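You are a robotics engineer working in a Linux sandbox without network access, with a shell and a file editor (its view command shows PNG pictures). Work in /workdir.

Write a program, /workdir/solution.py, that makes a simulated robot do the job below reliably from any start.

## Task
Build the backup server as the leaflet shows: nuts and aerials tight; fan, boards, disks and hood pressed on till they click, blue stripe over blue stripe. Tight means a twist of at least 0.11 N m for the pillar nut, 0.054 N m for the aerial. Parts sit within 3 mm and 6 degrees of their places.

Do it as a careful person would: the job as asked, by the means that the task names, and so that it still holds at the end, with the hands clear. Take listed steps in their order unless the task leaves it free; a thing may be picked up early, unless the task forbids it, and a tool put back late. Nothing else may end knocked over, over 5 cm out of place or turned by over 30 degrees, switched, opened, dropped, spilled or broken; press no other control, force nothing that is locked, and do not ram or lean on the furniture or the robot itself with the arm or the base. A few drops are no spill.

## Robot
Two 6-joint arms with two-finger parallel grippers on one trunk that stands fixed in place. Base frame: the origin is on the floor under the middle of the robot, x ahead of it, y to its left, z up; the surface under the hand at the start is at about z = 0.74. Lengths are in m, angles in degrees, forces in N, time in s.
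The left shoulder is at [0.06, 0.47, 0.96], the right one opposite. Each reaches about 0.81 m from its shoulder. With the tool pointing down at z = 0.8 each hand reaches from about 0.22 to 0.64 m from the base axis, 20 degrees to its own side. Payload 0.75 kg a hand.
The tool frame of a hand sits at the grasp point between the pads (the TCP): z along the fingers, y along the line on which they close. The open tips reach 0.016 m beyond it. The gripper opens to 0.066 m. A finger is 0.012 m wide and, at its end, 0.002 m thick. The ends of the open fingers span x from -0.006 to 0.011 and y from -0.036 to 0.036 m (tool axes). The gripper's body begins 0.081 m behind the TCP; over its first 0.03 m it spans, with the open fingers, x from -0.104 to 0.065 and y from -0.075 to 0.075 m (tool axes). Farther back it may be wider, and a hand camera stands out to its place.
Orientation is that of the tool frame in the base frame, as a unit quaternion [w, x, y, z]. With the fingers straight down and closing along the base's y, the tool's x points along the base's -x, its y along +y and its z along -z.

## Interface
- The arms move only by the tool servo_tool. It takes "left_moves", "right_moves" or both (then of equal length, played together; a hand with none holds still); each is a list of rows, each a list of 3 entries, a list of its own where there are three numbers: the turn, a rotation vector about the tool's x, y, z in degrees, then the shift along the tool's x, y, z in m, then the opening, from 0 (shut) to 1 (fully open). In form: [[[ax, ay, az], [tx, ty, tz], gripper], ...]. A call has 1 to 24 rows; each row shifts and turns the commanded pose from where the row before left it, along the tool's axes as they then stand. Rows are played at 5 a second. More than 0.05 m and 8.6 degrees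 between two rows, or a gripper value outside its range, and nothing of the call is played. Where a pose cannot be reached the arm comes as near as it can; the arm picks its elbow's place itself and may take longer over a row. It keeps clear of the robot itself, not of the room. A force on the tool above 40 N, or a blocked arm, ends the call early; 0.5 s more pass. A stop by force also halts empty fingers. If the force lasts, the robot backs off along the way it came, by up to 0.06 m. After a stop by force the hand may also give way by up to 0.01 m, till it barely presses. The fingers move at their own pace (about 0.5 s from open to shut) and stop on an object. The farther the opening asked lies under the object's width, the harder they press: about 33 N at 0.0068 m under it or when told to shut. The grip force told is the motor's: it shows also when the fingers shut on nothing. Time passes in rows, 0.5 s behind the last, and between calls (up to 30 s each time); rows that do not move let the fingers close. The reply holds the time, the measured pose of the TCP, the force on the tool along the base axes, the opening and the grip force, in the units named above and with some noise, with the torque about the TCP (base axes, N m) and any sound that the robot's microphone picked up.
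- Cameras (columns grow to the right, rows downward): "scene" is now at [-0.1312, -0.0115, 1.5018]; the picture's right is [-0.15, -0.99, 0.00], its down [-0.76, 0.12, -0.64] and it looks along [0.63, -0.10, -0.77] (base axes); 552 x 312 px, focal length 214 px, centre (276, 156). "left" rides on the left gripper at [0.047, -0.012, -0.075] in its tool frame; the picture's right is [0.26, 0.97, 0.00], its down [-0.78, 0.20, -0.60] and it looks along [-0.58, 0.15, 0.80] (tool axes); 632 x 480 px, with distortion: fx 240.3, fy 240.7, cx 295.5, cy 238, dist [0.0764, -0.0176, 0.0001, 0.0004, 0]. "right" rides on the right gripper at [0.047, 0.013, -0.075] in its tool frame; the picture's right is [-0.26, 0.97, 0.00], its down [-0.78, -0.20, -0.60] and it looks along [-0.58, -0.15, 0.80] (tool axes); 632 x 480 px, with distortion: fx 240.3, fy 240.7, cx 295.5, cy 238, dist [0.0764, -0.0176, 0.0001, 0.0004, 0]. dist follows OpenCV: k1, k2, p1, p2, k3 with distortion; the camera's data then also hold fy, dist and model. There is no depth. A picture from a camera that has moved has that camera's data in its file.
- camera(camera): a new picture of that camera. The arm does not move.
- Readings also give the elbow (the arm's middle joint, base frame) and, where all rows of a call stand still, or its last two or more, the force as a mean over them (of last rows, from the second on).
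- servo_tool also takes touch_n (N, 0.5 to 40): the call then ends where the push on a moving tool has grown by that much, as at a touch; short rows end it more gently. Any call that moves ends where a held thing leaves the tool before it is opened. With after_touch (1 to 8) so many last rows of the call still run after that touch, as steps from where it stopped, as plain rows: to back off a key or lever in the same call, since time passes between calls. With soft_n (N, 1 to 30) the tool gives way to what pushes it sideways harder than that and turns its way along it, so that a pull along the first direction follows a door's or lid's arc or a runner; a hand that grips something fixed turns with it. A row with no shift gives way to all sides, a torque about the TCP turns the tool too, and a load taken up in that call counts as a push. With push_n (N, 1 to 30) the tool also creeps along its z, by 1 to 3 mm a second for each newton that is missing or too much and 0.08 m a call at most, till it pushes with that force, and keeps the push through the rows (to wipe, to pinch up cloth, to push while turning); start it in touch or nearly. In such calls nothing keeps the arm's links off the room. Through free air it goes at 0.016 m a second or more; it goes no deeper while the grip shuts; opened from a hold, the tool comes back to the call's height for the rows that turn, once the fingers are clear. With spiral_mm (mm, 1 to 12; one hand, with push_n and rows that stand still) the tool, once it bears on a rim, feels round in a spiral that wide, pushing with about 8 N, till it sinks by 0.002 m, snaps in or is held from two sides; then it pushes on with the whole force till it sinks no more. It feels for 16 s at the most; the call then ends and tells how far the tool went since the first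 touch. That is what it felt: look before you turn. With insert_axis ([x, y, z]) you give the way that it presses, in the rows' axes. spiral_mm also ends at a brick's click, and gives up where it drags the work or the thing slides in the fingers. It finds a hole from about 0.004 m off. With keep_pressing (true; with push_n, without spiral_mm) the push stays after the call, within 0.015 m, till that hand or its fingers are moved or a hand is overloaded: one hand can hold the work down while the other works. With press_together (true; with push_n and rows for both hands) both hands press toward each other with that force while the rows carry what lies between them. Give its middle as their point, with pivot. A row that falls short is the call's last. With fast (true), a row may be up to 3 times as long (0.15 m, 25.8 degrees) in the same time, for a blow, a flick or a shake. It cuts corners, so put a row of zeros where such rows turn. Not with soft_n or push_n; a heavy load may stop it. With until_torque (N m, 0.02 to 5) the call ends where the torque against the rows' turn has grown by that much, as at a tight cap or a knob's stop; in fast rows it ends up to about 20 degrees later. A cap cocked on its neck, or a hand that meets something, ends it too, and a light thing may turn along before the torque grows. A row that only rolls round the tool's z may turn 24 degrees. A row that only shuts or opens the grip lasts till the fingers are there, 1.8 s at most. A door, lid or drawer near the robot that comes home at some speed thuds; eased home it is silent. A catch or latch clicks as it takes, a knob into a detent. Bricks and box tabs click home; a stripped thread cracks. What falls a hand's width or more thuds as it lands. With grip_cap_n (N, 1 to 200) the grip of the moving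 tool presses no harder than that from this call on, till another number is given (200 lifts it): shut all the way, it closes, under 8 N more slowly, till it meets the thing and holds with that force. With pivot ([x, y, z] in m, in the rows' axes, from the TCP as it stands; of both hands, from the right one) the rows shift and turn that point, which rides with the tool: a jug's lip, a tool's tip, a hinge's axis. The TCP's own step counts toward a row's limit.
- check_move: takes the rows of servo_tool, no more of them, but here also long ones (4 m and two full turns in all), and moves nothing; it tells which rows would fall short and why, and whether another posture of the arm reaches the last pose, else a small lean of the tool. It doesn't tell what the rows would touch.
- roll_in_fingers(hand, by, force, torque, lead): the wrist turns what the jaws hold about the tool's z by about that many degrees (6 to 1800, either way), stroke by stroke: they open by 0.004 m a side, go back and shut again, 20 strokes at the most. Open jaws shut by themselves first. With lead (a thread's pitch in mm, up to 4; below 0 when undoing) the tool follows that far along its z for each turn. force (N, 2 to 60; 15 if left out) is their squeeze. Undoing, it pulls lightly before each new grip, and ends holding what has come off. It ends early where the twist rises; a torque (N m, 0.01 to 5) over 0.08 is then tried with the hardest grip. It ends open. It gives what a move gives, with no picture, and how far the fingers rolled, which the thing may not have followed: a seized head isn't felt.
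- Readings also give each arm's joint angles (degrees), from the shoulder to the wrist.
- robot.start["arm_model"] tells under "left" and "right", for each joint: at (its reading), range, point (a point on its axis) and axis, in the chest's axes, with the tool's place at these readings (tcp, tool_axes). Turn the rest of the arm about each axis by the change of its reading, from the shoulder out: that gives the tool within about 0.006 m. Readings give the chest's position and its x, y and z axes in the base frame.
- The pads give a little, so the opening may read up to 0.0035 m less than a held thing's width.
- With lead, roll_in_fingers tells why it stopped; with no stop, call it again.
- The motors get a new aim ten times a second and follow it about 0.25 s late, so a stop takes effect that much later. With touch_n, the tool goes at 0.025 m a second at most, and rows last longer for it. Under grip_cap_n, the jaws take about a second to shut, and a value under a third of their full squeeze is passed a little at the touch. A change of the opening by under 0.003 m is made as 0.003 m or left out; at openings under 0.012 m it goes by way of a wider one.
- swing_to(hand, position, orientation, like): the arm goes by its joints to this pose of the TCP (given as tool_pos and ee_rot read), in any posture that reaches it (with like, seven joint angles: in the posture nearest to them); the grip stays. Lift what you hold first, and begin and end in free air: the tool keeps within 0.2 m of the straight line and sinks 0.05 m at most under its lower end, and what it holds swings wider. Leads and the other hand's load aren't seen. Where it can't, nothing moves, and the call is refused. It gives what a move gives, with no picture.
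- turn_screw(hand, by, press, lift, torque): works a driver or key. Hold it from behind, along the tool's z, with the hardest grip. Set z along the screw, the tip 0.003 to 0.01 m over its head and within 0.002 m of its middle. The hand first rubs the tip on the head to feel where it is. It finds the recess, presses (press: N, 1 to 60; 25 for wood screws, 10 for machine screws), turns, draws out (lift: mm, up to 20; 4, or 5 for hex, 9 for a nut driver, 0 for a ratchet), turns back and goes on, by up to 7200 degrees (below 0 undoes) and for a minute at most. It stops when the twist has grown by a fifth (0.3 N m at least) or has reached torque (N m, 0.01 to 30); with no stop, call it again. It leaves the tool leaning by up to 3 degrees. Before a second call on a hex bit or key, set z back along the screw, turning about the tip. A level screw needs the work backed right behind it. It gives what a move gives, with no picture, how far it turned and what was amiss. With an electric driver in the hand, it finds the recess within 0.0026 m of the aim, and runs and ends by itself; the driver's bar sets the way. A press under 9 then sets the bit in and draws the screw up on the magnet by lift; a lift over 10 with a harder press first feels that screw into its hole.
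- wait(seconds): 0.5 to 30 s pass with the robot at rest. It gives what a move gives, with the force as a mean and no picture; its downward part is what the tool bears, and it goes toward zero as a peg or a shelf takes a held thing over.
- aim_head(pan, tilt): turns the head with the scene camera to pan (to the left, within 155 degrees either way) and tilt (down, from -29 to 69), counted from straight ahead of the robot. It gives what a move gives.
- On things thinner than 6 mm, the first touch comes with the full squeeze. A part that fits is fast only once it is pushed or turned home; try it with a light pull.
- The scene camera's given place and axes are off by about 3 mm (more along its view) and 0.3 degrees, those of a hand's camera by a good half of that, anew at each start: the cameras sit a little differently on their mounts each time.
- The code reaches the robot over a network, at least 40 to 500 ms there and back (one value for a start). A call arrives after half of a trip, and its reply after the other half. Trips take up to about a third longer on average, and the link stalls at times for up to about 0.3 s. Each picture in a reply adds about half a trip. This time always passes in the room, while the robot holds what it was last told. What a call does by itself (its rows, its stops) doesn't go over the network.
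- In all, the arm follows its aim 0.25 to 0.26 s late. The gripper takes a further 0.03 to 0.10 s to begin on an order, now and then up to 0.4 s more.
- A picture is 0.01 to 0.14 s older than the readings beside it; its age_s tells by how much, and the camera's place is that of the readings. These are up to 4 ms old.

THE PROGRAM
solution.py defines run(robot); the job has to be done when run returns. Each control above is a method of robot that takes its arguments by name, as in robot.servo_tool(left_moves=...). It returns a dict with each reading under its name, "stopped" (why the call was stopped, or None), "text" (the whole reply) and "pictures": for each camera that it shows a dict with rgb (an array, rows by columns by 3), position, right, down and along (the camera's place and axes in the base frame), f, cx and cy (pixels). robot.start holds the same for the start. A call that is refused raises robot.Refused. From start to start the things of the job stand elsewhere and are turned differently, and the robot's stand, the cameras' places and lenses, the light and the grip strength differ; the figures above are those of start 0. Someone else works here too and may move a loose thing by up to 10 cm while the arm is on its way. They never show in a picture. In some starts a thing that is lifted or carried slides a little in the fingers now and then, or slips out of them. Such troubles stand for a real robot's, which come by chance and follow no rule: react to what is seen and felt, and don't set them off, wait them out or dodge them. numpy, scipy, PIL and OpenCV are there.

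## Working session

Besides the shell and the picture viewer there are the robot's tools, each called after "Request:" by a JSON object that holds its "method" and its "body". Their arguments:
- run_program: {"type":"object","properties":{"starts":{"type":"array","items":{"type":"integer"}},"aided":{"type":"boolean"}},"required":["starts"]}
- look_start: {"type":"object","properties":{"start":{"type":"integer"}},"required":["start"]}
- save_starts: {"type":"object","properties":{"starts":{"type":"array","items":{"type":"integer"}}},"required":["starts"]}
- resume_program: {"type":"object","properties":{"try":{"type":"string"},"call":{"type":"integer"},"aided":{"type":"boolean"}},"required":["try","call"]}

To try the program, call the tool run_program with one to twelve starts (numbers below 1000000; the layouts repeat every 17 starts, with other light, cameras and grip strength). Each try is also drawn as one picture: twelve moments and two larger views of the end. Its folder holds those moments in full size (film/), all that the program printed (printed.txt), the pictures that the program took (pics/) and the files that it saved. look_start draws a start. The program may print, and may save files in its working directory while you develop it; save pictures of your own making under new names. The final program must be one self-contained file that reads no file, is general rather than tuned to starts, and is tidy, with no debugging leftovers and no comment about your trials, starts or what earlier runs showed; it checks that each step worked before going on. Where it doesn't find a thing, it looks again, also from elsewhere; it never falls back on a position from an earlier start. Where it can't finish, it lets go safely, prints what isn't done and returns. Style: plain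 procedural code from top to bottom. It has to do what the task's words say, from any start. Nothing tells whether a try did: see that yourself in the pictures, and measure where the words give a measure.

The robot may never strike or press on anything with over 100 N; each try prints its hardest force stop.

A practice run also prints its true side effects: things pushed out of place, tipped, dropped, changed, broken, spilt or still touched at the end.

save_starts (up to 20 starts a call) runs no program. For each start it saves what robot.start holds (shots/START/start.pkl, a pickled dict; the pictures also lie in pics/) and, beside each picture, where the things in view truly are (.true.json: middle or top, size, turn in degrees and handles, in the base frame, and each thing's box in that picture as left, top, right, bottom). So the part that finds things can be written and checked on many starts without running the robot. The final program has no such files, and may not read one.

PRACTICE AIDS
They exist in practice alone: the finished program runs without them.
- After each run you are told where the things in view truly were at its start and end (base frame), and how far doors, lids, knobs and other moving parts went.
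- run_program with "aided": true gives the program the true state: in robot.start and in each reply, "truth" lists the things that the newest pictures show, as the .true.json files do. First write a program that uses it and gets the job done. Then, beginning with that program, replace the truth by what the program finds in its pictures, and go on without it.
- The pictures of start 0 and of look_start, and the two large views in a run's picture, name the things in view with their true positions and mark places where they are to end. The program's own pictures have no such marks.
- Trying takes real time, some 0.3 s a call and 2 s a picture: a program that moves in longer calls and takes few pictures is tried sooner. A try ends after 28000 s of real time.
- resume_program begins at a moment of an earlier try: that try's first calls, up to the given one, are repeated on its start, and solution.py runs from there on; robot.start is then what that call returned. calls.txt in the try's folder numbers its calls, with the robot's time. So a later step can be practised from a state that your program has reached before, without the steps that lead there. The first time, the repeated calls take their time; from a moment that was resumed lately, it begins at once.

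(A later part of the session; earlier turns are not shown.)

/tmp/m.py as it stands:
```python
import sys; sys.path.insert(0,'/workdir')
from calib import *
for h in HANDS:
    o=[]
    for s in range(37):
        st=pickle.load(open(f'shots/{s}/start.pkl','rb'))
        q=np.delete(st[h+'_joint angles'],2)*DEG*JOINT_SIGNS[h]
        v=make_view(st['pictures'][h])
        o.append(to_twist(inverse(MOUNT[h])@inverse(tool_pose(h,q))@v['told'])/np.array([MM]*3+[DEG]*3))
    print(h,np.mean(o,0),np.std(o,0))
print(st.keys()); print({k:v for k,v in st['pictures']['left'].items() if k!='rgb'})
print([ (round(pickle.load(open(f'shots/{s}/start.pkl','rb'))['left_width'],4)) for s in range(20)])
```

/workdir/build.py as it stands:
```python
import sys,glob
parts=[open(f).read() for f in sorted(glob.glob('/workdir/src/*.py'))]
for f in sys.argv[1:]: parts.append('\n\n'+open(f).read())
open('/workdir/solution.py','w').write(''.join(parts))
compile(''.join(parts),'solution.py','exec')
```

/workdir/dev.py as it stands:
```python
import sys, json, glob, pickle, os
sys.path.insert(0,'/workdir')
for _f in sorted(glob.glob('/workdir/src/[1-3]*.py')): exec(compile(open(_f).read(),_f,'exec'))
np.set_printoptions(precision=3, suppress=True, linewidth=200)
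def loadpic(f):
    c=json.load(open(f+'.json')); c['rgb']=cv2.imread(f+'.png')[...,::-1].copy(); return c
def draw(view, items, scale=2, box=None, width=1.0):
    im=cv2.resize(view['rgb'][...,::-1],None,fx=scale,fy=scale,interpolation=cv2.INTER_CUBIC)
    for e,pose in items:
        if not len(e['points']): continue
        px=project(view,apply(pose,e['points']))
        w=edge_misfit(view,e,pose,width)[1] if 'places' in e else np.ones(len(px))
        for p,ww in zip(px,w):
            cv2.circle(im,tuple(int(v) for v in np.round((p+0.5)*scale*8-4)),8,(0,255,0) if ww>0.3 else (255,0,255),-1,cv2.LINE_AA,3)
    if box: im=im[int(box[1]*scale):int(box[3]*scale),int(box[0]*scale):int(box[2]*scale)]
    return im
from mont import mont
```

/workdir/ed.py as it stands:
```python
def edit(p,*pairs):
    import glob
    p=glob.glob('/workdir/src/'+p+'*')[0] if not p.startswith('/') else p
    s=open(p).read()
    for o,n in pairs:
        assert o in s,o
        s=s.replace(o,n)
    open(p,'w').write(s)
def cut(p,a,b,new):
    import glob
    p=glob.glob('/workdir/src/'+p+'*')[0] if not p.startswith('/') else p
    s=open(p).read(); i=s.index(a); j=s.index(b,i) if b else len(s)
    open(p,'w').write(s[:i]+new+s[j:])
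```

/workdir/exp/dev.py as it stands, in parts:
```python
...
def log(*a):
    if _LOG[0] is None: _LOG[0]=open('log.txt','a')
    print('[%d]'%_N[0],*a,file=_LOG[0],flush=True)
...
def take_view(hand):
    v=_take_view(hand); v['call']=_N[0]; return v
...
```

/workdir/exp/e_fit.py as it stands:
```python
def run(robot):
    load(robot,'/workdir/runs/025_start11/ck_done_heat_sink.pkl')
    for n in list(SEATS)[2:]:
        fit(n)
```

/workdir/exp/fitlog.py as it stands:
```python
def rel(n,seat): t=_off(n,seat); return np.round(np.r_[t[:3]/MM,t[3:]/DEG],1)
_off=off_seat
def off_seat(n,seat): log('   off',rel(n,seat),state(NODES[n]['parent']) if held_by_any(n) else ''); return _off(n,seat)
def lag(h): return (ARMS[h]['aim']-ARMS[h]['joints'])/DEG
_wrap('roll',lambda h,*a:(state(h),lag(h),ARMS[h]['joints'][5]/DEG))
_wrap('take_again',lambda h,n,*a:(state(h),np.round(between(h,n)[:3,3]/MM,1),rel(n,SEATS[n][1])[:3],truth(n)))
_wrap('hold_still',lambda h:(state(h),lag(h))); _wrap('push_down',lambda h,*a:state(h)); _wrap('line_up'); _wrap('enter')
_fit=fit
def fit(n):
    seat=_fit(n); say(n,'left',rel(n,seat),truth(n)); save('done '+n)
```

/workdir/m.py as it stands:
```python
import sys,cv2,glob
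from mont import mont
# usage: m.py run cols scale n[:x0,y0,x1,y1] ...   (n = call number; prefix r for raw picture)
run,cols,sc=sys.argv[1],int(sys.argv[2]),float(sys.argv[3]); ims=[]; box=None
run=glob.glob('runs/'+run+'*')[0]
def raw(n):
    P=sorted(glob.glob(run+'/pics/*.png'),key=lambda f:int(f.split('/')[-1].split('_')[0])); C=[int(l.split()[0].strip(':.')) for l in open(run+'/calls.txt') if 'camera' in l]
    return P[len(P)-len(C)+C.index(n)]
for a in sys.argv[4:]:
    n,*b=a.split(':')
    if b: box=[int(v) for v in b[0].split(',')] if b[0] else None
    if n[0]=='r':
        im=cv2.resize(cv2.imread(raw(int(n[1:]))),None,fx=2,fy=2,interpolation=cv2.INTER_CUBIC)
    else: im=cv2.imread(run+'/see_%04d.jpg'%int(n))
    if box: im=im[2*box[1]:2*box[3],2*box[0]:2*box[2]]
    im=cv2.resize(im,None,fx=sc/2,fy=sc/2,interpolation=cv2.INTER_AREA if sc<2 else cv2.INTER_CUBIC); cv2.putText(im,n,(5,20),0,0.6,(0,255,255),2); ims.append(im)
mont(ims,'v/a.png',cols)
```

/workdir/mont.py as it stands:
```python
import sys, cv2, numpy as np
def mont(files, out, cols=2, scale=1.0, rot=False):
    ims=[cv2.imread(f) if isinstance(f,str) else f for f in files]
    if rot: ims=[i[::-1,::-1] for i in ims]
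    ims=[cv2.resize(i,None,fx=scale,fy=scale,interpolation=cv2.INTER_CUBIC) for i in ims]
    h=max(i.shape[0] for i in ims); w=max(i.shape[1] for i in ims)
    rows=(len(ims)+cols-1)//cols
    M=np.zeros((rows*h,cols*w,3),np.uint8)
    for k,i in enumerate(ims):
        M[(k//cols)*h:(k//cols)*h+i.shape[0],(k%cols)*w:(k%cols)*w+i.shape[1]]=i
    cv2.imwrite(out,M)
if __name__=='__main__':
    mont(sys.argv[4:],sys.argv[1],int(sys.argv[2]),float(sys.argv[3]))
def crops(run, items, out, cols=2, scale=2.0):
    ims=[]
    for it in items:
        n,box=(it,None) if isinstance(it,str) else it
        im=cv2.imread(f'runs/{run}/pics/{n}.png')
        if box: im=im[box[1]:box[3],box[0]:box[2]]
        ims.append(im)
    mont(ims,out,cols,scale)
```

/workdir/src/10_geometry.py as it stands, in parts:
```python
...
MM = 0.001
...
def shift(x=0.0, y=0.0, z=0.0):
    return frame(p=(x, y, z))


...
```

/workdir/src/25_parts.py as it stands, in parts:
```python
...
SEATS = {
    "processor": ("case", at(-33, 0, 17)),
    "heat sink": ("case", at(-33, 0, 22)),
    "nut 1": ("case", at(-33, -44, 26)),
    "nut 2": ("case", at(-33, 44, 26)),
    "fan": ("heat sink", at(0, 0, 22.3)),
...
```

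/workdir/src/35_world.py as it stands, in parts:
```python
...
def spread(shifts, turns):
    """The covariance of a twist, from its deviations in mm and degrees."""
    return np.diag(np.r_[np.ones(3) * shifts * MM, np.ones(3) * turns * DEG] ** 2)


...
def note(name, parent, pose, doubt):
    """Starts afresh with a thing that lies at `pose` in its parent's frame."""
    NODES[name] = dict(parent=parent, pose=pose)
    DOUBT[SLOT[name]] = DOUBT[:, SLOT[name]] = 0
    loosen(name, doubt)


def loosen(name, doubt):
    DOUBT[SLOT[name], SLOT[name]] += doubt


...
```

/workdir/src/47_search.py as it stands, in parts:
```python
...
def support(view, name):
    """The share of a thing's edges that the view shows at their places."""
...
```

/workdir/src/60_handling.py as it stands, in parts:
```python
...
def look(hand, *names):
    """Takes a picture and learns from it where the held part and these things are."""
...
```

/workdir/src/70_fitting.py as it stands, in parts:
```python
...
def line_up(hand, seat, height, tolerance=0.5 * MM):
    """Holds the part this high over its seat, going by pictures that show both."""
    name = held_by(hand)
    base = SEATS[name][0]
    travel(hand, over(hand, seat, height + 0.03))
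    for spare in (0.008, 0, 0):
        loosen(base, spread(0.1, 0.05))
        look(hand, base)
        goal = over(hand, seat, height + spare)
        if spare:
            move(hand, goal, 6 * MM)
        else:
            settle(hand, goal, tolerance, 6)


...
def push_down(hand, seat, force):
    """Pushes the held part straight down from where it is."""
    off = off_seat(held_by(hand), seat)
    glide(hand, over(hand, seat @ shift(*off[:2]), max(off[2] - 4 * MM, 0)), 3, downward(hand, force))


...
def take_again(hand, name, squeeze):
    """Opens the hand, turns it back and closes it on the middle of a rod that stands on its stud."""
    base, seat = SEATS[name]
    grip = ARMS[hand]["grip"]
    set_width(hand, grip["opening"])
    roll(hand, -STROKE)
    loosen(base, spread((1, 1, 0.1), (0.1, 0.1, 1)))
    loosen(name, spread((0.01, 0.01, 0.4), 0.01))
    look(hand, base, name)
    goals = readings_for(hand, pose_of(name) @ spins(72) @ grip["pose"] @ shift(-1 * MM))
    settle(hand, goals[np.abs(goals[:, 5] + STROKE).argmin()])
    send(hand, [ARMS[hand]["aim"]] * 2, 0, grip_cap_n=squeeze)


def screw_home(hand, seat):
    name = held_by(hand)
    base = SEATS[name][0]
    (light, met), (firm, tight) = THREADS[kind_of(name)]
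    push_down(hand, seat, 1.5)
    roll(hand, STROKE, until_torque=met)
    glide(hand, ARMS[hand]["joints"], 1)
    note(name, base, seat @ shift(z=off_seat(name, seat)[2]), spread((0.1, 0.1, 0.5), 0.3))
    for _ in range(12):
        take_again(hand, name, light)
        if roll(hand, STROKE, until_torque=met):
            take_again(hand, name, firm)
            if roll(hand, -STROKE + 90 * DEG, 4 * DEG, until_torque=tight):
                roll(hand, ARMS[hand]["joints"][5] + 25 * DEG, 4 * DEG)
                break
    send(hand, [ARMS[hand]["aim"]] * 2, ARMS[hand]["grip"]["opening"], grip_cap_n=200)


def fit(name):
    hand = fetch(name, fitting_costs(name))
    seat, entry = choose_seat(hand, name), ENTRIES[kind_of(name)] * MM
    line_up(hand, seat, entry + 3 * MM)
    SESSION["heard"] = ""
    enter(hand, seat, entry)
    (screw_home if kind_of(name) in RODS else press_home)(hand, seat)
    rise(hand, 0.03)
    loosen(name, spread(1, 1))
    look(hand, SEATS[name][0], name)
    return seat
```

Request:
{"method": "resume_program", "body": {"try": "025_start11", "call": 202, "aided": true}}

```text
start 11: the program crashed; ended at 561 s after 73 calls; force stops 0; side effects: none; picture: runs/036_start11/film.png
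truly, at the start (base frame, m): server case middle [0.526, 0.024, 0.757], turned -92.0 degrees; processor middle [0.3, -0.076, 0.764], turned -87.0 degrees; heat sink middle [0.3, 0.107, 0.753], turned -88.0 degrees; pillar nut middle [0.272, 0.22, 0.747], turned 148.0 degrees; pillar nut middle [0.237, 0.202, 0.747], turned -156.0 degrees; cooling fan middle [0.311, -0.007, 0.746], turned -86.0 degrees; memory module middle [0.401, 0.262, 0.769], turned -79.0 degrees; memory module middle [0.41, 0.219, 0.769], turned -79.0 degrees; wireless card middle [0.344, 0.228, 0.77], turned -79.0 degrees; hard disk middle [0.516, 0.285, 0.789], turned -79.0 degrees; hard disk middle [0.525, 0.241, 0.789], turned -79.0 degrees; server hood middle [0.48, -0.185, 0.792], turned -1.0 degrees; aerial middle [0.308, -0.213, 0.796], turned -87.0 degrees; aerial middle [0.31, -0.258, 0.796], turned -87.0 degrees; slotted holder middle [0.454, 0.25, 0.754], turned -79.0 degrees; peg holder middle [0.305, -0.163, 0.751], turned -87.0 degrees
truly, at the end (base frame, m): server case middle [0.333, 0.041, 0.757], turned 170.0 degrees; heat sink middle [0.366, 0.035, 0.775], turned -9.0 degrees; pillar nut middle [0.372, 0.079, 0.787], turned -168.0 degrees; cooling fan middle [0.425, 0.356, 0.746], turned -165.0 degrees; wireless card middle [0.344, 0.228, 0.77], turned -79.0 degrees; hard disk middle [0.516, 0.285, 0.789], turned -79.0 degrees; hard disk middle [0.525, 0.241, 0.789], turned -79.0 degrees; server hood middle [0.48, -0.185, 0.792], turned -1.0 degrees; aerial middle [0.308, -0.213, 0.796], turned -87.0 degrees; aerial middle [0.31, -0.258, 0.796], turned -87.0 degrees; slotted holder middle [0.454, 0.25, 0.754], turned -79.0 degrees; peg holder middle [0.305, -0.163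, 0.751], turned -87.0 degrees; leaflet middle [0.723, 0.006, 0.873], turned -89.0 degrees; webcam middle [0.375, 0.425, 0.749], turned -6.0 degrees; usb hub middle [0.505, 0.43, 0.748], turned 5.0 degrees
truly, parts that move: brown pizza box inner wall turns from 90 (shut) to 0 (open) degrees: -0 at the start, -0 to -0 on the way, -0 at the end; brown pizza box left front ear turns from 90 (shut) to 0 (open) degrees: -0 at the start, -0 to -0 on the way, -0 at the end; brown pizza box front wall turns from 90 (shut) to 0 (open) degrees: -0 at the start, -0 to -0 on the way, -0 at the end; brown pizza box right side turns from 90 (shut) to 0 (open) degrees: -0 at the start, -0 to -0 on the way, -0 at the end; brown pizza box wall top turns from 90 (shut) to 0 (open) degrees: -0 at the start, -0 to -0 on the way, -0 at the end
Traceback (most recent call last):
  File "solution.py", line 1987, in run
    fit(n)
    ~~~^^^
  File "solution.py", line 1981, in fit
    seat=_fit(n); say(n,'left',rel(n,seat),truth(n)); save('done '+n)
  File "solution.py", line 1893, in fit
    (screw_home if kind_of(name) in RODS else press_home)(hand, seat)
    ~~~~~~~~~~~~~~~~~~~~~~~~~~~~~~~~~~~~~~~~~~~~~~~~~~~~~^^^^^^^^^^^^
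  File "solution.py", line 1878, in screw_home
    take_again(hand, name, light)
    ~~~~~~~~~~^^^^^^^^^^^^^^^^^^^
  File "solution.py", line 1949, in g
    log(fname,*[d(x) for x in a]); t=time.time(); r=f(*a,**k)
                                                    ~^^^^^^^^
  File "solution.py", line 1863, in take_again
    look(hand, base, name)
    ~~~~^^^^^^^^^^^^^^^^^^
  File "solution.py", line 1622, in look
    raise Astray(base)
<run_path>.Astray: nut 1
```

```bash
cd /workdir; tail -42 runs/036_start11/log.txt | cut -c1-250; python3 m.py 036 2 2 275:200,100,400,260 r275
```

```text
[202] next_hop nut 1 . .
[202]    next_hop done 17s 
[202] pick left nut 1 [ 279  234  744 -156   80] lean -67 w 15
[207]    see nut 1 True share 0.72 n 58 surprise 1.0 [-0.9  0.1  0.6  0.2 -0.1 -0. ]
[212]    see nut 1 True share 0.70 n 61 surprise 0.9 [-0.5  0.2 -0.1  0.1 -0.4 -0.1]
[215]    pick done 15s ('F [-0.9  3.5  1.5] T [-0.01  0.07 -0.05] w 14.4 sq 33', array([-0.5, -0. , -0.2,  0. , -0. ,  0. ]))
[217]    see nut 1 True share 0.60 n 47 surprise 0.7 [-0.1 -0.1 -0.2 -0.1 -0.4 -0. ]
[217] put left [536 366 740 -75   0]
[221]    see nut 1 True share 0.58 n 43 surprise 0.2 [-0.  -0.   0.   0.  -0.1 -0. ]
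[228] let_go left .
[229]    let_go done 1s F [ 0.4  0.7 -1.4] T [-0.04 -0.03  0.05] w 24.4 sq 0
[231]    see nut 1 True share 0.62 n 64 surprise 3.0 [-3.6 -0.5  1.8  0.2  0.1  0. ]
[231]    put done 18s F [ 3.5  0.5 -3.8] T [ 0.01 -0.05  0.07] w 24.4 sq 0
[231] next_hop nut 1 . .
[231]    next_hop done 0s 
[231] pick left nut 1 [536 368 740 -75   0] lean 0 w 15
[237]    see nut 1 True share 0.51 n 42 surprise 2.1 [ 3.2  1.2 -0.6  0.3 -0.4 -0.1]
[242]    see nut 1 True share 0.48 n 55 surprise 1.5 [ 0.5  0.6  0.2  0.1 -0.2 -0. ]
[247]    pick done 15s ('F [-1.6 -0.6  0.3] T [0.05 0.03 0.02] w 14.4 sq 32', array([-1. ,  0. , -0. , -0. , -0.2,  0. ]))
[249]    see nut 1 True share 0.48 n 34 surprise 0.9 [ 0.6 -0.1 -0.6 -0.  -1.1  0. ]
[249] line_up left [-33 -44  26 105   0] 0.01
[253]    see nut 1 True share 0.37 n 30 surprise 1.1 [-0.2 -0.  -0.4  0.1 -0.5  0. ]
[253]    see case True share 0.61 n 923 surprise 1.4 [-0.3 -0.9 -0.7  0.   0.3  0.1]
[255]    see nut 1 True share 0.42 n 29 surprise 0.8 [-0.2 -0.  -0.3  0.  -0.3  0. ]
[255]    see case True share 0.65 n 828 surprise 0.7 [-0.1 -0.   0.   0.1  0.1 -0. ]
[262]    see nut 1 True share 0.46 n 30 surprise 0.7 [-0.1 -0.  -0.3  0.  -0.3  0. ]
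[262]    see case True share 0.65 n 824 surprise 1.1 [ 0.1 -0.1 -0.1  0.   0.1 -0. ]
[268] enter left [-33 -44  26 105   0] 0.007
[269]    off [-0.4 -0.5  2.9 -0.   0.   0.1] F [ 0.7 -0.3  2.2] T [ 0.1  -0.03 -0.05] w 14.4 sq 33
[269] push_down left [-33 -44  26 105   0] 1.5
[269]    off [-0.4 -0.5  2.9 -0.   0.   0.1] F [ 0.7 -0.3  2.2] T [ 0.1  -0.03 -0.05] w 14.4 sq 33
[270]    push_down done 3s F [-0.7  0.9 10.2] T [ 0.16  0.18 -0.03] w 14.4 sq 33
[270] roll left 2.705260340591211
[271]    roll done 7s ('F [-0.7  2.   6.3] T [-0.19 -0.08  0.01] w 14.4 sq 33', array([-0.16, -0.15, -0.44, -0.14,  0.1 ,  0.7 ]), np.float64(154.3))
[272]    off [-0.7 -0.9  0.5  1.8 -0.2 57.1] F [-0.6  0.  -1.2] T [-0.21  0.   -0.06] w 14.4 sq 33
[272] take_again left nut 1 18
[273] roll left -2.705260340591211
[274]    roll done 3s ('F [ 0.8 -1.5 -0.3] T [ 0.07  0.04 -0.02] w 24.4 sq 0', array([-0.07, -1.22, -0.79, -0.09,  0.27, -0.5 ]), np.float64(-154.5))
[275]    see case True share 0.66 n 761 surprise 0.7 [-0.5  0.2 -0.   0.1  0.2 -0.3]
[275]    see nut 1 False share 0.29 n 60 surprise 2.3 [-0.1 -0.   1.4  0.1 -0.2  0. ]
[275]    see nut 1 False share 0.32 n 61 surprise 1.0 [-1.4 -0.3  0.2 -0.  -0.3 -0. ]
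```

View /workdir/v/a.png

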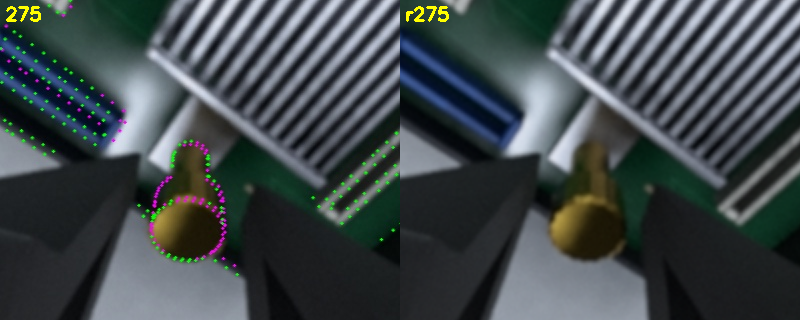

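```bash
cd /workdir; cat > /tmp/e.py <<'E'
from ed import *
edit('70',('''    loosen(name, spread((0.01, 0.01, 0.4), 0.01))
    look(hand, base, name)''','''    look(hand, base)'''),
('''    push_down(hand, seat, 1.5)
''',''),('seat @ shift(z=off_seat(name, seat)[2]), spread((0.1, 0.1, 0.5), 0.3))','seat @ shift(z=1.5 * MM), spread(0.1, 0.1))'),
('''    loosen(name, spread(1, 1))
    look(hand, SEATS[name][0], name)
''','''    note(name, SEATS[name][0], seat, spread(0.3, 0.3))
    look(hand, SEATS[name][0])
    log("   support", support(take_view(hand), name))
'''))
E
python3 /tmp/e.py; python3 build.py exp/dev.py exp/fitlog.py exp/e_fit.py
```

```text
(no output)
```

Request:
{"method": "resume_program", "body": {"try": "025_start11", "call": 202, "aided": true}}

```text
start 11: the program crashed; ended at 1751 s after 660 calls; force stops 0; side effects: server aerial0 is still touched; picture: runs/037_start11/film.png
truly, at the start (base frame, m): server case middle [0.526, 0.024, 0.757], turned -92.0 degrees; processor middle [0.3, -0.076, 0.764], turned -87.0 degrees; heat sink middle [0.3, 0.107, 0.753], turned -88.0 degrees; pillar nut middle [0.272, 0.22, 0.747], turned 148.0 degrees; pillar nut middle [0.237, 0.202, 0.747], turned -156.0 degrees; cooling fan middle [0.311, -0.007, 0.746], turned -86.0 degrees; memory module middle [0.401, 0.262, 0.769], turned -79.0 degrees; memory module middle [0.41, 0.219, 0.769], turned -79.0 degrees; wireless card middle [0.344, 0.228, 0.77], turned -79.0 degrees; hard disk middle [0.516, 0.285, 0.789], turned -79.0 degrees; hard disk middle [0.525, 0.241, 0.789], turned -79.0 degrees; server hood middle [0.48, -0.185, 0.792], turned -1.0 degrees; aerial middle [0.308, -0.213, 0.796], turned -87.0 degrees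; aerial middle [0.31, -0.258, 0.796], turned -87.0 degrees; slotted holder middle [0.454, 0.25, 0.754], turned -79.0 degrees; peg holder middle [0.305, -0.163, 0.751], turned -87.0 degrees
truly, at the end (base frame, m): server case middle [0.318, 0.066, 0.757], turned 168.0 degrees; heat sink middle [0.351, 0.059, 0.775], turned -12.0 degrees; pillar nut middle [0.36, 0.103, 0.783], turned 111.0 degrees; pillar nut middle [0.341, 0.016, 0.783], turned 69.0 degrees; cooling fan middle [0.351, 0.059, 0.79], turned -11.0 degrees; memory module middle [0.396, 0.05, 0.767], turned 169.0 degrees; memory module middle [0.306, 0.069, 0.767], turned 168.0 degrees; wireless card middle [0.396, 0.106, 0.769], turned 169.0 degrees; hard disk middle [0.274, 0.076, 0.787], turned 168.0 degrees; hard disk middle [0.243, 0.082, 0.787], turned 168.0 degrees; server hood middle [0.318, 0.066, 0.802], turned 168.0 degrees; aerial middle [0.307, -0.212, 0.827], turned -87.0 degrees; aerial middle [0.309, -0.258, 0.796], turned -87.0 degrees; peg holder middle [0.304, -0.163, 0.751], turned -87.0 degrees; webcam middle [0.375, 0.425, 0.749], turned -6.0 degrees; brown pizza box left front ear middle [0.328, 0.581, 0.741], turned to -0.0 degrees (shut 90.0, open 0.0)
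truly, parts that move: brown pizza box inner wall turns from 90 (shut) to 0 (open) degrees: -0 at the start, -0 to -0 on the way, -0 at the end; brown pizza box left front ear turns from 90 (shut) to 0 (open) degrees: -0 at the start, -0 to -0 on the way, -0 at the end; brown pizza box front wall turns from 90 (shut) to 0 (open) degrees: -0 at the start, -0 to -0 on the way, -0 at the end; brown pizza box right side turns from 90 (shut) to 0 (open) degrees: -0 at the start, -0 to -0 on the way, -0 at the end; brown pizza box wall top turns from 90 (shut) to 0 (open) degrees: -0 at the start, -0 to -0 on the way, -0 at the end; brown pizza box right front ear turns from 90 (shut) to 0 (open) degrees: -0 at the start, -0 to -0 on the way, -0 at the end; brown pizza box left side turns from 90 (shut) to 0 (open) degrees: -0 at the start, -0 to -0 on the way, -0 at the end
nut 1 left [ 0. -0. -0. -0. -0. -0.] true [0.367, 0.089, 0.783] yaw 117.0 tilt 0 est-true [ 4. -2. -0.]
nut 2 left [-0. -0. -0. -0. -0.  0.] true [0.341, 0.017, 0.783] yaw 69.0 tilt 0 est-true [ 5. -4. -0.]
fan left [-0.  0. -0.  0.  0.  0.] true [0.351, 0.06, 0.79] yaw -11.0 tilt 0 est-true [ 3. -4.  0.]
wireless card left [ 0.  0. -0.  0.  0.  0.] true [0.396, 0.106, 0.769] yaw 169.0 tilt 0 est-true [ 3. -3. -1.]
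memory 1 left [ 0.  0. -0.  0.  0.  0.] true [0.396, 0.05, 0.767] yaw 169.0 tilt 0 est-true [ 3. -3.  0.]
memory 2 left [ 0.  0. -0.  0.  0.  0.] true [0.306, 0.069, 0.767] yaw 168.0 tilt 0 est-true [ 3. -3. -0.]
disk 1 left [-0.  0. -0.  0.  0.  0.] true [0.274, 0.076, 0.787] yaw 168.0 tilt 0 est-true [ 3. -3. -0.]
disk 2 left [-0.  0. -0.  0.  0.  0.] true [0.243, 0.082, 0.787] yaw 168.0 tilt 0 est-true [ 3. -3. -0.]
hood left [ 0.  0. -0.  0.  0.  0.] true [0.318, 0.066, 0.802] yaw 168.0 tilt 0 est-true [ 3. -2. -2.]
Traceback (most recent call last):
  File "solution.py", line 1986, in run
    fit(n)
    ~~~^^^
  File "solution.py", line 1980, in fit
    seat=_fit(n); say(n,'left',rel(n,seat),truth(n)); save('done '+n)
  File "solution.py", line 1888, in fit
    line_up(hand, seat, entry + 3 * MM)
    ~~~~~~~^^^^^^^^^^^^^^^^^^^^^^^^^^^^
  File "solution.py", line 1948, in g
    log(fname,*[d(x) for x in a]); t=time.time(); r=f(*a,**k)
                                                    ~^^^^^^^^
  File "solution.py", line 1788, in line_up
    travel(hand, over(hand, seat, height + 0.03))
                 ~~~~^^^^^^^^^^^^^^^^^^^^^^^^^^^
  File "solution.py", line 1781, in over
    return holding(hand, pose_of(SEATS[held_by(hand)][0]) @ seat @ shift(z=height))
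  File "solution.py", line 1671, in holding
    return reach_for(hand, pose @ inverse(NODES[held_by(hand)]["pose"]))
  File "solution.py", line 1633, in reach_for
    raise Trouble("a place is beyond the " + hand + " hand's reach")
<run_path>.Trouble: a place is beyond the right hand's reach
```

```bash
cd /workdir; grep -v 'see \|roll left\|roll right\|take_again left\|next_hop\|push_down left\|push_down right\|hold_still left\|hold_still right' runs/037_start11/log.txt | sed 's/np.float64//; s/array//g; s/; the commanded pose is now the measured one//g' | awk '!s[$0]++' | cut -c1-230 | sed -n '9,62p'
```

```text
[251] line_up left [-33 -44  26 105   0] 0.01
[268] enter left [-33 -44  26 105   0] 0.007
[269]    off [-1.5 -0.1  3.1  0.1  0.3  0.1] F [ 0.1 -0.2  6.4] T [ 0.01  0.06 -0.02] w 14.4 sq 33
[270]    roll done 7s ('F [-0.6  2.6  3.7] T [-0.11  0.    0.05] w 14.8 sq 33', ([-0.05, -0.32, -0.36, -0.28,  0.18,  1.1 ]), (153.9))
[273]    roll done 2s ('F [ 0.1  0.6 -0.8] T [ 0.08  0.02 -0.06] w 24.8 sq 0', ([ 0.  , -1.29, -0.78, -0.23,  0.25, -0.3 ]), (-154.7))
[279]    take_again done 12s ('F [-0.6  1.4  0.1] T [-0.1   0.05 -0.09] w 14.8 sq 16', ([ 0.5, -0.7, 42.8]), ([0. , 0. , 1.5]), 'true [0.372, 0.079, 0.787] yaw -166.0 tilt 0 est-true [ 3. -2. -3.]')
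[280]    roll done 7s ('F [-1.3  1.1 -0.1] T [ 0.   -0.11  0.04] w 14.8 sq 16', ([-0.07, -1.84, -0.87, -0.31,  0.09,  1.2 ]), (153.8))
[282]    roll done 4s ('F [ 1.3 -0.1 -1.1] T [ 0.06 -0.03 -0.09] w 24.8 sq 0', ([-0.03, -1.72, -0.59, -0.3 , -0.1 , -0.1 ]), (-154.9))
[286]    take_again done 13s ('F [-2.6  1.1  0.3] T [-0.03 -0.09  0.  ] w 14.8 sq 16', ([ 0.5, -0.5, 39.8]), ([0. , 0. , 1.5]), 'true [0.372, 0.079, 0.786] yaw -111.0 tilt 0 est-true [ 3. -2. -2.]')
[287]    roll done 9s ('F [-1.2  1.9 -0.1] T [-0.09 -0.07  0.07] w 14.8 sq 16', ([ 0.08, -1.36, -0.97, -0.29,  0.27,  0.8 ]), (154.2))
[289]    roll done 2s ('F [ 0.3  0.1 -1.3] T [ 0.01 -0.05 -0.09] w 24.8 sq 0', ([ 0.09, -1.33, -0.62, -0.18,  0.22, -0.6 ]), (-154.4))
[294]    take_again done 9s ('F [-2.7  4.2  1.1] T [-0.16  0.06 -0.05] w 14.8 sq 16', ([-0.8, -0.1, 39.8]), ([-0. ,  0. ,  1.5]), 'true [0.372, 0.079, 0.785] yaw -62.0 tilt 0 est-true [ 3. -2. -1.]')
[295]    roll done 7s ('F [-1.5  0.8  1.7] T [-0.1  -0.05  0.07] w 14.8 sq 16', ([-0.15, -0.82, -0.48, -0.27, -0.05,  1.1 ]), (153.9))
[297]    roll done 2s ('F [-0.9  1.6  1.1] T [ 0.09  0.02 -0.04] w 24.8 sq 0', ([-0.12, -0.87, -0.5 , -0.26,  0.19, -0.6 ]), (-154.4))
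[302]    take_again done 8s ('F [ 0.5 -3.4  0.7] T [0.08 0.05 0.02] w 14.8 sq 16', ([ 0.9, -0.2, 40. ]), ([-0. ,  0. ,  1.5]), 'true [0.372, 0.079, 0.785] yaw -8.0 tilt 0 est-true [ 3. -2. -1.]')
[303]    roll done 6s ('F [-1.4 -0.5  1.9] T [-0.04  0.1   0.1 ] w 14.8 sq 16', ([ 0.35, -1.23, -0.5 , -0.03, -0.32,  0.9 ]), (154.1))
[305]    roll done 2s ('F [ 0.8  0.6 -0.7] T [ 0.01 -0.04 -0.06] w 24.8 sq 0', ([ 0.14, -1.19, -0.56, -0.24,  0.1 , -0.5 ]), (-154.5))
[308]    take_again done 8s ('F [ 4.3 -5.  -0.3] T [0.07 0.02 0.14] w 15.2 sq 16', ([ 0.4, -0.4, 40.6]), ([0. , 0. , 1.5]), 'true [0.371, 0.082, 0.784] yaw 41.0 tilt 0 est-true [ 3. -2.  0.]')
[309]    roll done 6s ('F [ 0.5  1.1 -0.2] T [-0.09 -0.01  0.11] w 14.8 sq 16', ([-0.12, -1.87, -0.51, -0.43, -0.2 ,  0.9 ]), (154.1))
[311]    roll done 2s ('F [ 4.  -4.5 -1.7] T [ 0.08  0.06 -0.01] w 24.8 sq 0', ([-0.12, -1.75, -0.61, -0.23,  0.23, -0.5 ]), (-154.5))
[316]    take_again done 13s ('F [-1.3 -0.3  4.3] T [ 0.07  0.14 -0.05] w 14.8 sq 16', ([ 1.1, -0.3, 39.7]), ([0. , 0. , 1.5]), 'true [0.37, 0.084, 0.784] yaw 93.0 tilt 0 est-true [ 3. -2.  0.]')
[317]    roll done 12s ('F [-2.9  1.1  6.9] T [-0.12  0.03  0.1 ] w 14.8 sq 16', ([ 0.37, -0.71, -0.31, -0.05, -0.37,  0.8 ]), (154.2))
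[319]    roll done 2s ('F [-2.2  3.5  0.9] T [-0.03 -0.02 -0.05] w 24.8 sq 0', ([ 0.22, -0.72, -0.38, -0.27, -0.04, -0.9 ]), (-154.1))
[322]    take_again done 10s ('F [ 4.2 -3.8  0. ] T [ 0.01 -0.07  0.05] w 15.2 sq 16', ([ 0.5, -0.3, 40.9]), ([-0. ,  0. ,  1.5]), 'true [0.369, 0.086, 0.783] yaw 146.0 tilt 0 est-true [ 3. -3.  1.]')
[323]    roll done 9s ('F [ 2.1 -3.3 -0.6] T [-0.06  0.02  0.1 ] w 15.2 sq 16', ([-0.18, -1.77, -0.41, -0.22,  0.33,  0.7 ]), (154.3))
[325]    roll done 2s ('F [ 4.2 -4.  -1.6] T [ 0.05  0.01 -0.06] w 25.2 sq 0', ([-0.12, -1.71, -0.44, -0.14,  0.23, -0.7 ]), (-154.3))
[329]    take_again done 9s ('F [ 3.6 -4.5 -0.5] T [ 0.   -0.01  0.12] w 14.8 sq 16', ([ 1. , -0.6, 40.3]), ([0. , 0. , 1.5]), 'true [0.369, 0.086, 0.783] yaw 123.0 tilt 0 est-true [ 3. -2.  1.]')
[330]    roll done 9s ('F [ 2.3 -3.2  0.7] T [ 0.12 -0.01  0.12] w 14.8 sq 15', ([-0.15, -1.78, -0.38, -0.26,  0.18,  0.7 ]), (154.3))
[332]    roll done 3s ('F [ 1.6 -1.6 -2.5] T [ 0.03 -0.04 -0.05] w 24.4 sq 0', ([-0.09, -1.73, -0.49, -0.14,  0.09, -0.5 ]), (-154.5))
[336]    take_again done 10s ('F [-3.2  3.5  4.5] T [-0.02  0.03 -0.08] w 14.8 sq 16', ([ 0.7,  0.1, 39.8]), ([0. , 0. , 1.5]), 'true [0.368, 0.087, 0.783] yaw 121.0 tilt 0 est-true [ 3. -2.  1.]')
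[337]    <servo_tool> stopped in row 7 (left hand): the torque grew by the amount asked []
[338]    hold_still done 1s ('F [ 0.1 -0.2 -2.7] T [-0.01 -0.15  0.12] w 14.8 sq 16', ([-0.04, -1.28, -0.5 , -0.02,  0.11,  0.09]))
[338]    roll done 6s ('F [ 0.1 -0.2 -2.7] T [-0.01 -0.15  0.12] w 14.8 sq 16', ([-0.04, -1.28, -0.5 , -0.02,  0.11,  0.09]), (-47.3))
[340]    roll done 2s ('F [-1.7  2.7 -1. ] T [-0.01 -0.03 -0.06] w 24.8 sq 0', ([-0.04, -1.29, -0.46, -0.02, -0.15, -0.7 ]), (-154.3))
[346]    take_again done 12s ('F [ 5.2 -5.8  0.9] T [-0.05  0.31  0.05] w 14.4 sq 33', ([ 1.9, -0.4, 40.5]), ([0. , 0. , 1.5]), 'true [0.368, 0.088, 0.783] yaw 120.0 tilt 0 est-true [ 3. -3.  1.]')
[347]    <servo_tool> stopped in row 10 (left hand): the torque grew by the amount asked []
[348]    hold_still done 2s ('F [0.  0.  0.6] T [-0.08 -0.13  0.03] w 14.4 sq 33', ([ 0.01, -1.31, -0.42, -0.1 ,  0.06,  0.28]))
[348]    roll done 7s ('F [0.  0.  0.6] T [-0.08 -0.13  0.03] w 14.4 sq 33', ([ 0.01, -1.31, -0.42, -0.1 ,  0.06,  0.28]), (-120.3))
[349]    roll done 3s ('F [ 2.5 -2.9  0. ] T [0.01 0.06 0.19] w 14.4 sq 33', ([-0.29, -1.33, -0.32,  0.09,  0.06,  0.7 ]), (-96.0))
[353]    support 0.6908422715712366
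[353] nut 1 left [ 0. -0. -0. -0. -0. -0.] true [0.367, 0.089, 0.783] yaw 117.0 tilt 0 est-true [ 4. -2. -0.]
[353] CHECKPOINT done nut 1 call 353
[353] pick left nut 2 [225 208 744 -27  81] lean -52 w 15
[365]    pick done 25s ('F [-1.8  2.3 -0.1] T [-0.02 -0.02  0.05] w 14.4 sq 33', ([ 0.5, -0. ,  0.3, -0. ,  0.2, -0. ]))
[367] put left [500 138 740   0   0]
[375] let_go left .
[376]    let_go done 1s F [ 2.  -0.9 -0.2] T [-0.04  0.09 -0.06] w 24.4 sq 0
[378]    put done 22s F [ 2.5 -3.7 -4.7] T [ 0.   -0.05  0.05] w 24.4 sq 0
[378] pick left nut 2 [500 137 740   0   0] lean 0 w 15
[395]    pick done 24s ('F [-7.1  5.2  1.8] T [ 0.01 -0.05 -0.07] w 14.4 sq 33', ([ 0.5, -0. , -0.2, -0. ,  0.2, -0. ]))
[397] line_up left [-33  44  26 105   0] 0.01
[417] enter left [-33  44  26 105   0] 0.007
[418]    off [ 0.7 -0.5  4.8  0.  -0.2 -0.2] F [ 1.9 -1.9 11.2] T [ 0.15  0.14 -0.01] w 14.4 sq 33
[419]    roll done 7s ('F [0.3 1.3 6.9] T [0.04 0.11 0.11] w 14.8 sq 33', ([-0.04, -0.2 , -0.08,  0.1 , -0.06,  0.7 ]), (154.3))
```

```bash
cd /workdir; grep -n 'CHECKPOINT' runs/037_start11/log.txt; awk '/CHECKPOINT done nut 2/{f=1} f' runs/037_start11/log.txt | grep -v 'see \|next_hop\|push_down left\|push_down right\|let_go\|push_down done\|line_up' | sed 's/np.float64//; s/array//g; s/; the commanded pose is now the measured one//g' | awk '!s[$0]++' | cut -c1-170
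```

```text
114:[353] CHECKPOINT done nut 1 call 353
254:[533] CHECKPOINT done nut 2 call 533
300:[575] CHECKPOINT done fan call 575
331:[613] CHECKPOINT done wireless card call 613
368:[663] CHECKPOINT done memory 1 call 663
405:[709] CHECKPOINT done memory 2 call 709
448:[751] CHECKPOINT done disk 1 call 751
491:[799] CHECKPOINT done disk 2 call 799
536:[846] CHECKPOINT done hood call 846
[533] CHECKPOINT done nut 2 call 533
[533] pick left fan [428 353 740  15   0] lean 0 w 46
[548]    pick done 17s ('F [ 3.3 -1.3  1. ] T [ 0.02  0.06 -0.04] w 44.8 sq 33', ([ 0.5, -0. , -0.5,  0. ,  0.1,  0. ]))
[562] enter left [ 0  0 22  0  0] 0.0036000000000000003
[563]    off [-0.2  0.4  0.7  0.   0.   0.2] F [ 1.1 -0.4  9.6] T [ 0.18  0.06 -0.02] w 44.8 sq 33
[564]    off [-0.3  0.4  0.8 -0.2 -0.2  0.1] F [-5.2  7.9  9. ] T [ 0.13 -0.08 -0.02] w 44.8 sq 33
[565]    off [-0.1  0.4  0.9  0.3  0.   0.2] F [ 0.1 -1.1  2.1] T [ 0.05 -0.12  0.03] w 44.8 sq 33
[566]    off [-0.2  0.5  0.8 -0.2 -0.2  0.1] F [-3.5  4.3  8.9] T [ 0.12 -0.02 -0.08] w 44.8 sq 33
[567]    off [-0.   0.3  0.9  0.2  0.1  0.2] F [ 0.5 -1.3  4.3] T [ 0.03 -0.1  -0.1 ] w 44.8 sq 33
[568]    off [-0.2  0.4  0.7 -0.2 -0.1  0.2] F [-3.2  6.  15.2] T [ 0.   -0.08 -0.09] w 44.8 sq 33
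[569]    off [ 0.   0.3  0.7  0.7 -0.1  0.3] F [ 2.9 -3.7 11.5] T [ 0.13 -0.07 -0.05] w 44.8 sq 33
[570]    <servo_tool> None ['heard: snap']
[575]    support 0.4790287543136508
[575] fan left [-0.  0. -0.  0.  0.  0.] true [0.351, 0.06, 0.79] yaw -11.0 tilt 0 est-true [ 3. -4.  0.]
[575] CHECKPOINT done fan call 575
[575] pick left wireless card [347 226 754 -79   0] lean 0 w 4
[586]    pick done 11s ('F [-0.7  0.   2.4] T [0.07 0.06 0.04] w 3.0 sq 33', ([-0.5,  0. , -0.2, -0. , -0.2, -0. ]))
[604] enter left [-68 -55  12   0   0] 0.0070999999999999995
[605]    off [ 0.6 -0.1  5.  -0.1 -0.  -0. ] F [-0.7  1.6  5.3] T [ 0.06  0.03 -0.04] w 3.0 sq 33
[606]    off [ 0.6  0.2  1.5  0.2  0.3 -0. ] F [-0.2 -0.3  7.9] T [ 0.1   0.07 -0.01] w 3.0 sq 32
[607]    off [0.6 0.3 1.2 0.2 0.  0.3] F [-1.8  1.6  8.5] T [ 0.08 -0.02  0.05] w 3.0 sq 33
[608]    <servo_tool> None ['heard: snap']
[613]    support 0.5561062792411863
[613] wireless card left [ 0.  0. -0.  0.  0.  0.] true [0.396, 0.106, 0.769] yaw 169.0 tilt 0 est-true [ 3. -3. -1.]
[613] CHECKPOINT done wireless card call 613
[613] pick left memory 1 [404 260 754 -79   0] lean 0 w 4
[629]    pick done 15s ('F [-0.6 -0.4 -0.4] T [-0.01  0.04  0.05] w 3.0 sq 33', ([-0. , -0. ,  0.2,  0. , -0. ,  0. ]))
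[652] enter left [-79   0  12   0   0] 0.0070999999999999995
[653]    off [ 0.1 -0.4  4.1  0.1 -0.2  0.2] F [-1.1 -1.4  9.2] T [0.03 0.18 0.  ] w 3.0 sq 33
[654]    off [ 0.3 -0.5  2.8 -0.1 -0.   0.1] F [-3.2  4.8 13.2] T [ 0.    0.12 -0.05] w 3.0 sq 33
[655]    off [ 0.1 -0.5  2.6  0.2 -0.1  0.3] F [ 0.  -0.1 11.8] T [ 0.11  0.04 -0.01] w 3.0 sq 33
[656]    off [-0.1 -0.4  2.5  0.1  0.1  0.1] F [-1.3  2.7 12.3] T [0.03 0.24 0.  ] w 3.0 sq 33
[657]    off [-0.2 -0.3  2.4 -0.1 -0.1  0.1] F [-6.9  8.5 14.4] T [ 0.01  0.15 -0.02] w 3.0 sq 33
[658]    <servo_tool> None ['heard: snap']
[663]    support 0.3849194152509798
[663] memory 1 left [ 0.  0. -0.  0.  0.  0.] true [0.396, 0.05, 0.767] yaw 169.0 tilt 0 est-true [ 3. -3.  0.]
[663] CHECKPOINT done memory 1 call 663
[663] pick left memory 2 [412 216 754 -79   0] lean 0 w 4
[679]    pick done 16s ('F [-2.   1.9  0.2] T [-0.06  0.    0.02] w 3.0 sq 33', ([ 0.4, -0. , -0.1,  0. , -0.1,  0. ]))
[698] enter left [13  0 12  0  0] 0.0070999999999999995
[699]    off [ 0.2 -0.4  4.8 -0.1 -0.1  0.1] F [-4.2  5.4  7.6] T [-0.06  0.11  0.01] w 3.0 sq 33
[700]    off [ 0.1 -0.3  3.1  0.2  0.2  0.1] F [-0.8  1.6 12.8] T [0.07 0.11 0.06] w 3.0 sq 33
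[701]    off [ 0.1 -0.2  3.   0.  -0.   0. ] F [-3.1  6.7 10.9] T [-0.17  0.05  0.  ] w 3.0 sq 33
[702]    off [ 0.1 -0.4  2.4  0.1  0.1  0. ] F [-0.3  2.1 14.1] T [-0.03  0.08  0.01] w 3.0 sq 33
[703]    off [-0.  -0.4  2.1  0.  -0.1  0.1] F [-4.8  7.9 15.9] T [-0.13  0.11  0.02] w 3.0 sq 33
[704]    <servo_tool> None ['heard: snap']
[709]    support 0.403808515489687
[709] memory 2 left [ 0.  0. -0.  0.  0.  0.] true [0.306, 0.069, 0.767] yaw 168.0 tilt 0 est-true [ 3. -3. -0.]
[709] CHECKPOINT done memory 2 call 709
[709] pick left disk 1 [519 282 754 -79   0] lean 0 w 10
[720]    pick done 10s ('F [ 1.6 -1.1  5.6] T [-0.01  0.18 -0.08] w 8.9 sq 33', ([ 0.4,  0. , -0.2, -0. ,  0.1,  0. ]))
[738] enter left [45  0 12  0  0] 0.0171
[739]    off [ 0.9 -0.1 12.5 -0.  -0.   0.1] F [-0.4  0.1  1.4] T [-0.07 -0.06 -0.09] w 8.9 sq 33
[740]    off [1.  0.3 5.8 0.1 0.1 0.1] F [ 0.9 -1.6  1.9] T [ 0.03  0.02 -0.04] w 8.9 sq 33
[741]    off [ 0.4  0.7 -0.   0.  -0.   0.1] F [0.9 0.5 4.7] T [ 0.19  0.09 -0.02] w 8.9 sq 33
[742]    off [ 0.5  0.7 -0.   0.  -0.   0.1] F [ 2.1 -2.2  4.1] T [ 0.1   0.02 -0.02] w 8.9 sq 33
[743]    off [ 0.6  0.7 -0.   0.1 -0.1  0.3] F [ 1.  -0.3  7. ] T [ 0.18 -0.04 -0.06] w 8.9 sq 33
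[744]    off [ 0.6  0.7 -0.1 -0.   0.1  0.1] F [ 1.6 -2.   9. ] T [ 0.14 -0.09  0.02] w 8.9 sq 33
[745]    off [ 0.6  0.8 -0.1  0.2 -0.2  0.4] F [ 0.3  2.1 10.9] T [ 0.01 -0.08 -0.25] w 8.9 sq 34
[746]    <servo_tool> None ['heard: snap']
[751]    support 0.37095091867429986
[751] disk 1 left [-0.  0. -0.  0.  0.  0.] true [0.274, 0.076, 0.787] yaw 168.0 tilt 0 est-true [ 3. -3. -0.]
[751] CHECKPOINT done disk 1 call 751
[751] pick left disk 2 [528 239 754 -79   0] lean 0 w 10
[765]    pick done 17s ('F [ 1.4 -0.4  4.8] T [ 0.16  0.1  -0.03] w 8.9 sq 33', ([-0.3, -0. , -0.1, -0. , -0.4,  0. ]))
[786] enter left [77  0 12  0  0] 0.0171
[787]    off [ 0.3 -0.5 12.8  0.2 -0.2  0.2] F [-2.   0.7  1.4] T [-0.18 -0.11 -0.13] w 8.9 sq 33
[788]    off [ 0.7 -0.5  6.4  0.   0.1 -0.2] F [0.7 0.1 3.5] T [-0.09 -0.06 -0.02] w 8.9 sq 33
[789]    off [ 0.9 -0.5  0.8  0.1 -0.1 -0. ] F [ 1.7 -1.4  1.8] T [ 0.05 -0.15 -0.15] w 8.9 sq 33
[790]    off [ 0.6  0.3  0.3  0.1 -0.1 -0. ] F [-0.3  1.8  7.8] T [ 0.21  0.07 -0.02] w 8.9 sq 34
[791]    off [ 0.5  0.3  0.3  0.  -0.  -0. ] F [ 0.2  2.2 11.4] T [ 0.2   0.09 -0.03] w 8.9 sq 33
[792]    off [ 0.5  0.3  0.2  0.  -0.1  0.1] F [ 0.6  2.7 16.3] T [ 0.35 -0.04 -0.11] w 8.9 sq 33
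[793]    off [ 0.6  0.3  0.2  0.2 -0.   0.2] F [ 3.4 -1.7 15.8] T [ 0.3  -0.11 -0.07] w 8.9 sq 33
[794]    <servo_tool> None ['heard: snap']
[799]    support 0.3580436751584148
[799] disk 2 left [-0.  0. -0.  0.  0.  0.] true [0.243, 0.082, 0.787] yaw 168.0 tilt 0 est-true [ 3. -3. -0.]
[799] CHECKPOINT done disk 2 call 799
[799] pick right hood [ 481 -189  740   -1    0] lean 16 w 14
[811]    pick done 17s ('F [-4.4 -1.7 -0.5] T [ 0.23 -0.17  0.07] w 15.5 sq 33', ([ 0.3, -0. , -0.2, -0. ,  0.1,  0. ]))
[833] enter right [0 0 9 0 0] 0.0126
[834]    off [-0.   0.6  4.8 -0.1 -0.  -0.3] F [-1.2 -5.2 -3. ] T [ 0.34 -0.31  0.02] w 15.5 sq 33
[835]    off [-0.7 -1.5  1.1 -0.6  0.2  0.1] F [1.1 1.8 6.1] T [-0.19 -0.35  0.07] w 15.5 sq 33
[836]    off [ 0.3 -1.1  1.1 -0.  -0.4 -0.2] F [ -3.6 -10.1   2.4] T [ 0.03 -0.35  0.03] w 15.5 sq 33
[837]    off [ 0.9 -1.3  1.8 -0.2 -0.1 -0. ] F [ 1.8  0.4 -3.3] T [ 0.2  -0.18  0.07] w 15.5 sq 33
[838]    off [ 1.4 -1.2  1.  -0.2 -0.8 -0.5] F [ -0.3 -10.2   5.5] T [ 0.04 -0.38  0.17] w 15.5 sq 33
[839]    off [ 2.8 -1.3  1.1 -0.4 -1.6 -0.7] F [5.5 2.6 4.9] T [-0.15 -0.38  0.13] w 15.5 sq 33
[840]    off [ 4.3 -2.2  0.6 -0.9 -2.5 -1.1] F [ 6.5  4.6 17.5] T [-0.32 -0.33  0.17] w 15.5 sq 33
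[841]    <servo_tool> None ['heard: snap']
[846]    support 0.5794262569292484
[846] hood left [ 0.  0. -0.  0.  0.  0.] true [0.318, 0.066, 0.802] yaw 168.0 tilt 0 est-true [ 3. -2. -2.]
[846] CHECKPOINT done hood call 846
[846] pick right aerial 1 [ 308 -216  754  -87    0] lean 0 w 9
[860]    pick done 15s ('F [2.3 3.3 1.5] T [-0.05  0.09  0.04] w 7.8 sq 33', ([ 0.4, -0. ,  0.2, -0. ,  0.1, -0. ]))
```

```bash
cd /workdir; ls -l --time-style=full-iso runs/037_start11/ck* runs/037_start11/solution.py | awk '{print $7,$9}' | sort; sed -n '203,400p' runs/037_start11/calls.txt | awk '{print $4}' | sort | uniq -c
```

```text
08:53:08.489974115 runs/037_start11/solution.py
08:58:46.533998896 runs/037_start11/ck_done_nut_1.pkl
09:04:00.230569538 runs/037_start11/ck_done_nut_2.pkl
09:04:59.484499466 runs/037_start11/ck_done_fan.pkl
09:05:53.032461975 runs/037_start11/ck_done_wireless_card.pkl
09:07:03.465900756 runs/037_start11/ck_done_memory_1.pkl
09:08:05.222451965 runs/037_start11/ck_done_memory_2.pkl
09:09:05.980929644 runs/037_start11/ck_done_disk_1.pkl
09:10:27.188300094 runs/037_start11/ck_done_disk_2.pkl
09:11:58.157902861 runs/037_start11/ck_done_hood.pkl
     31 camera
    165 servo_tool
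      2 swing_to
```

View /workdir/runs/037_start11/film.png

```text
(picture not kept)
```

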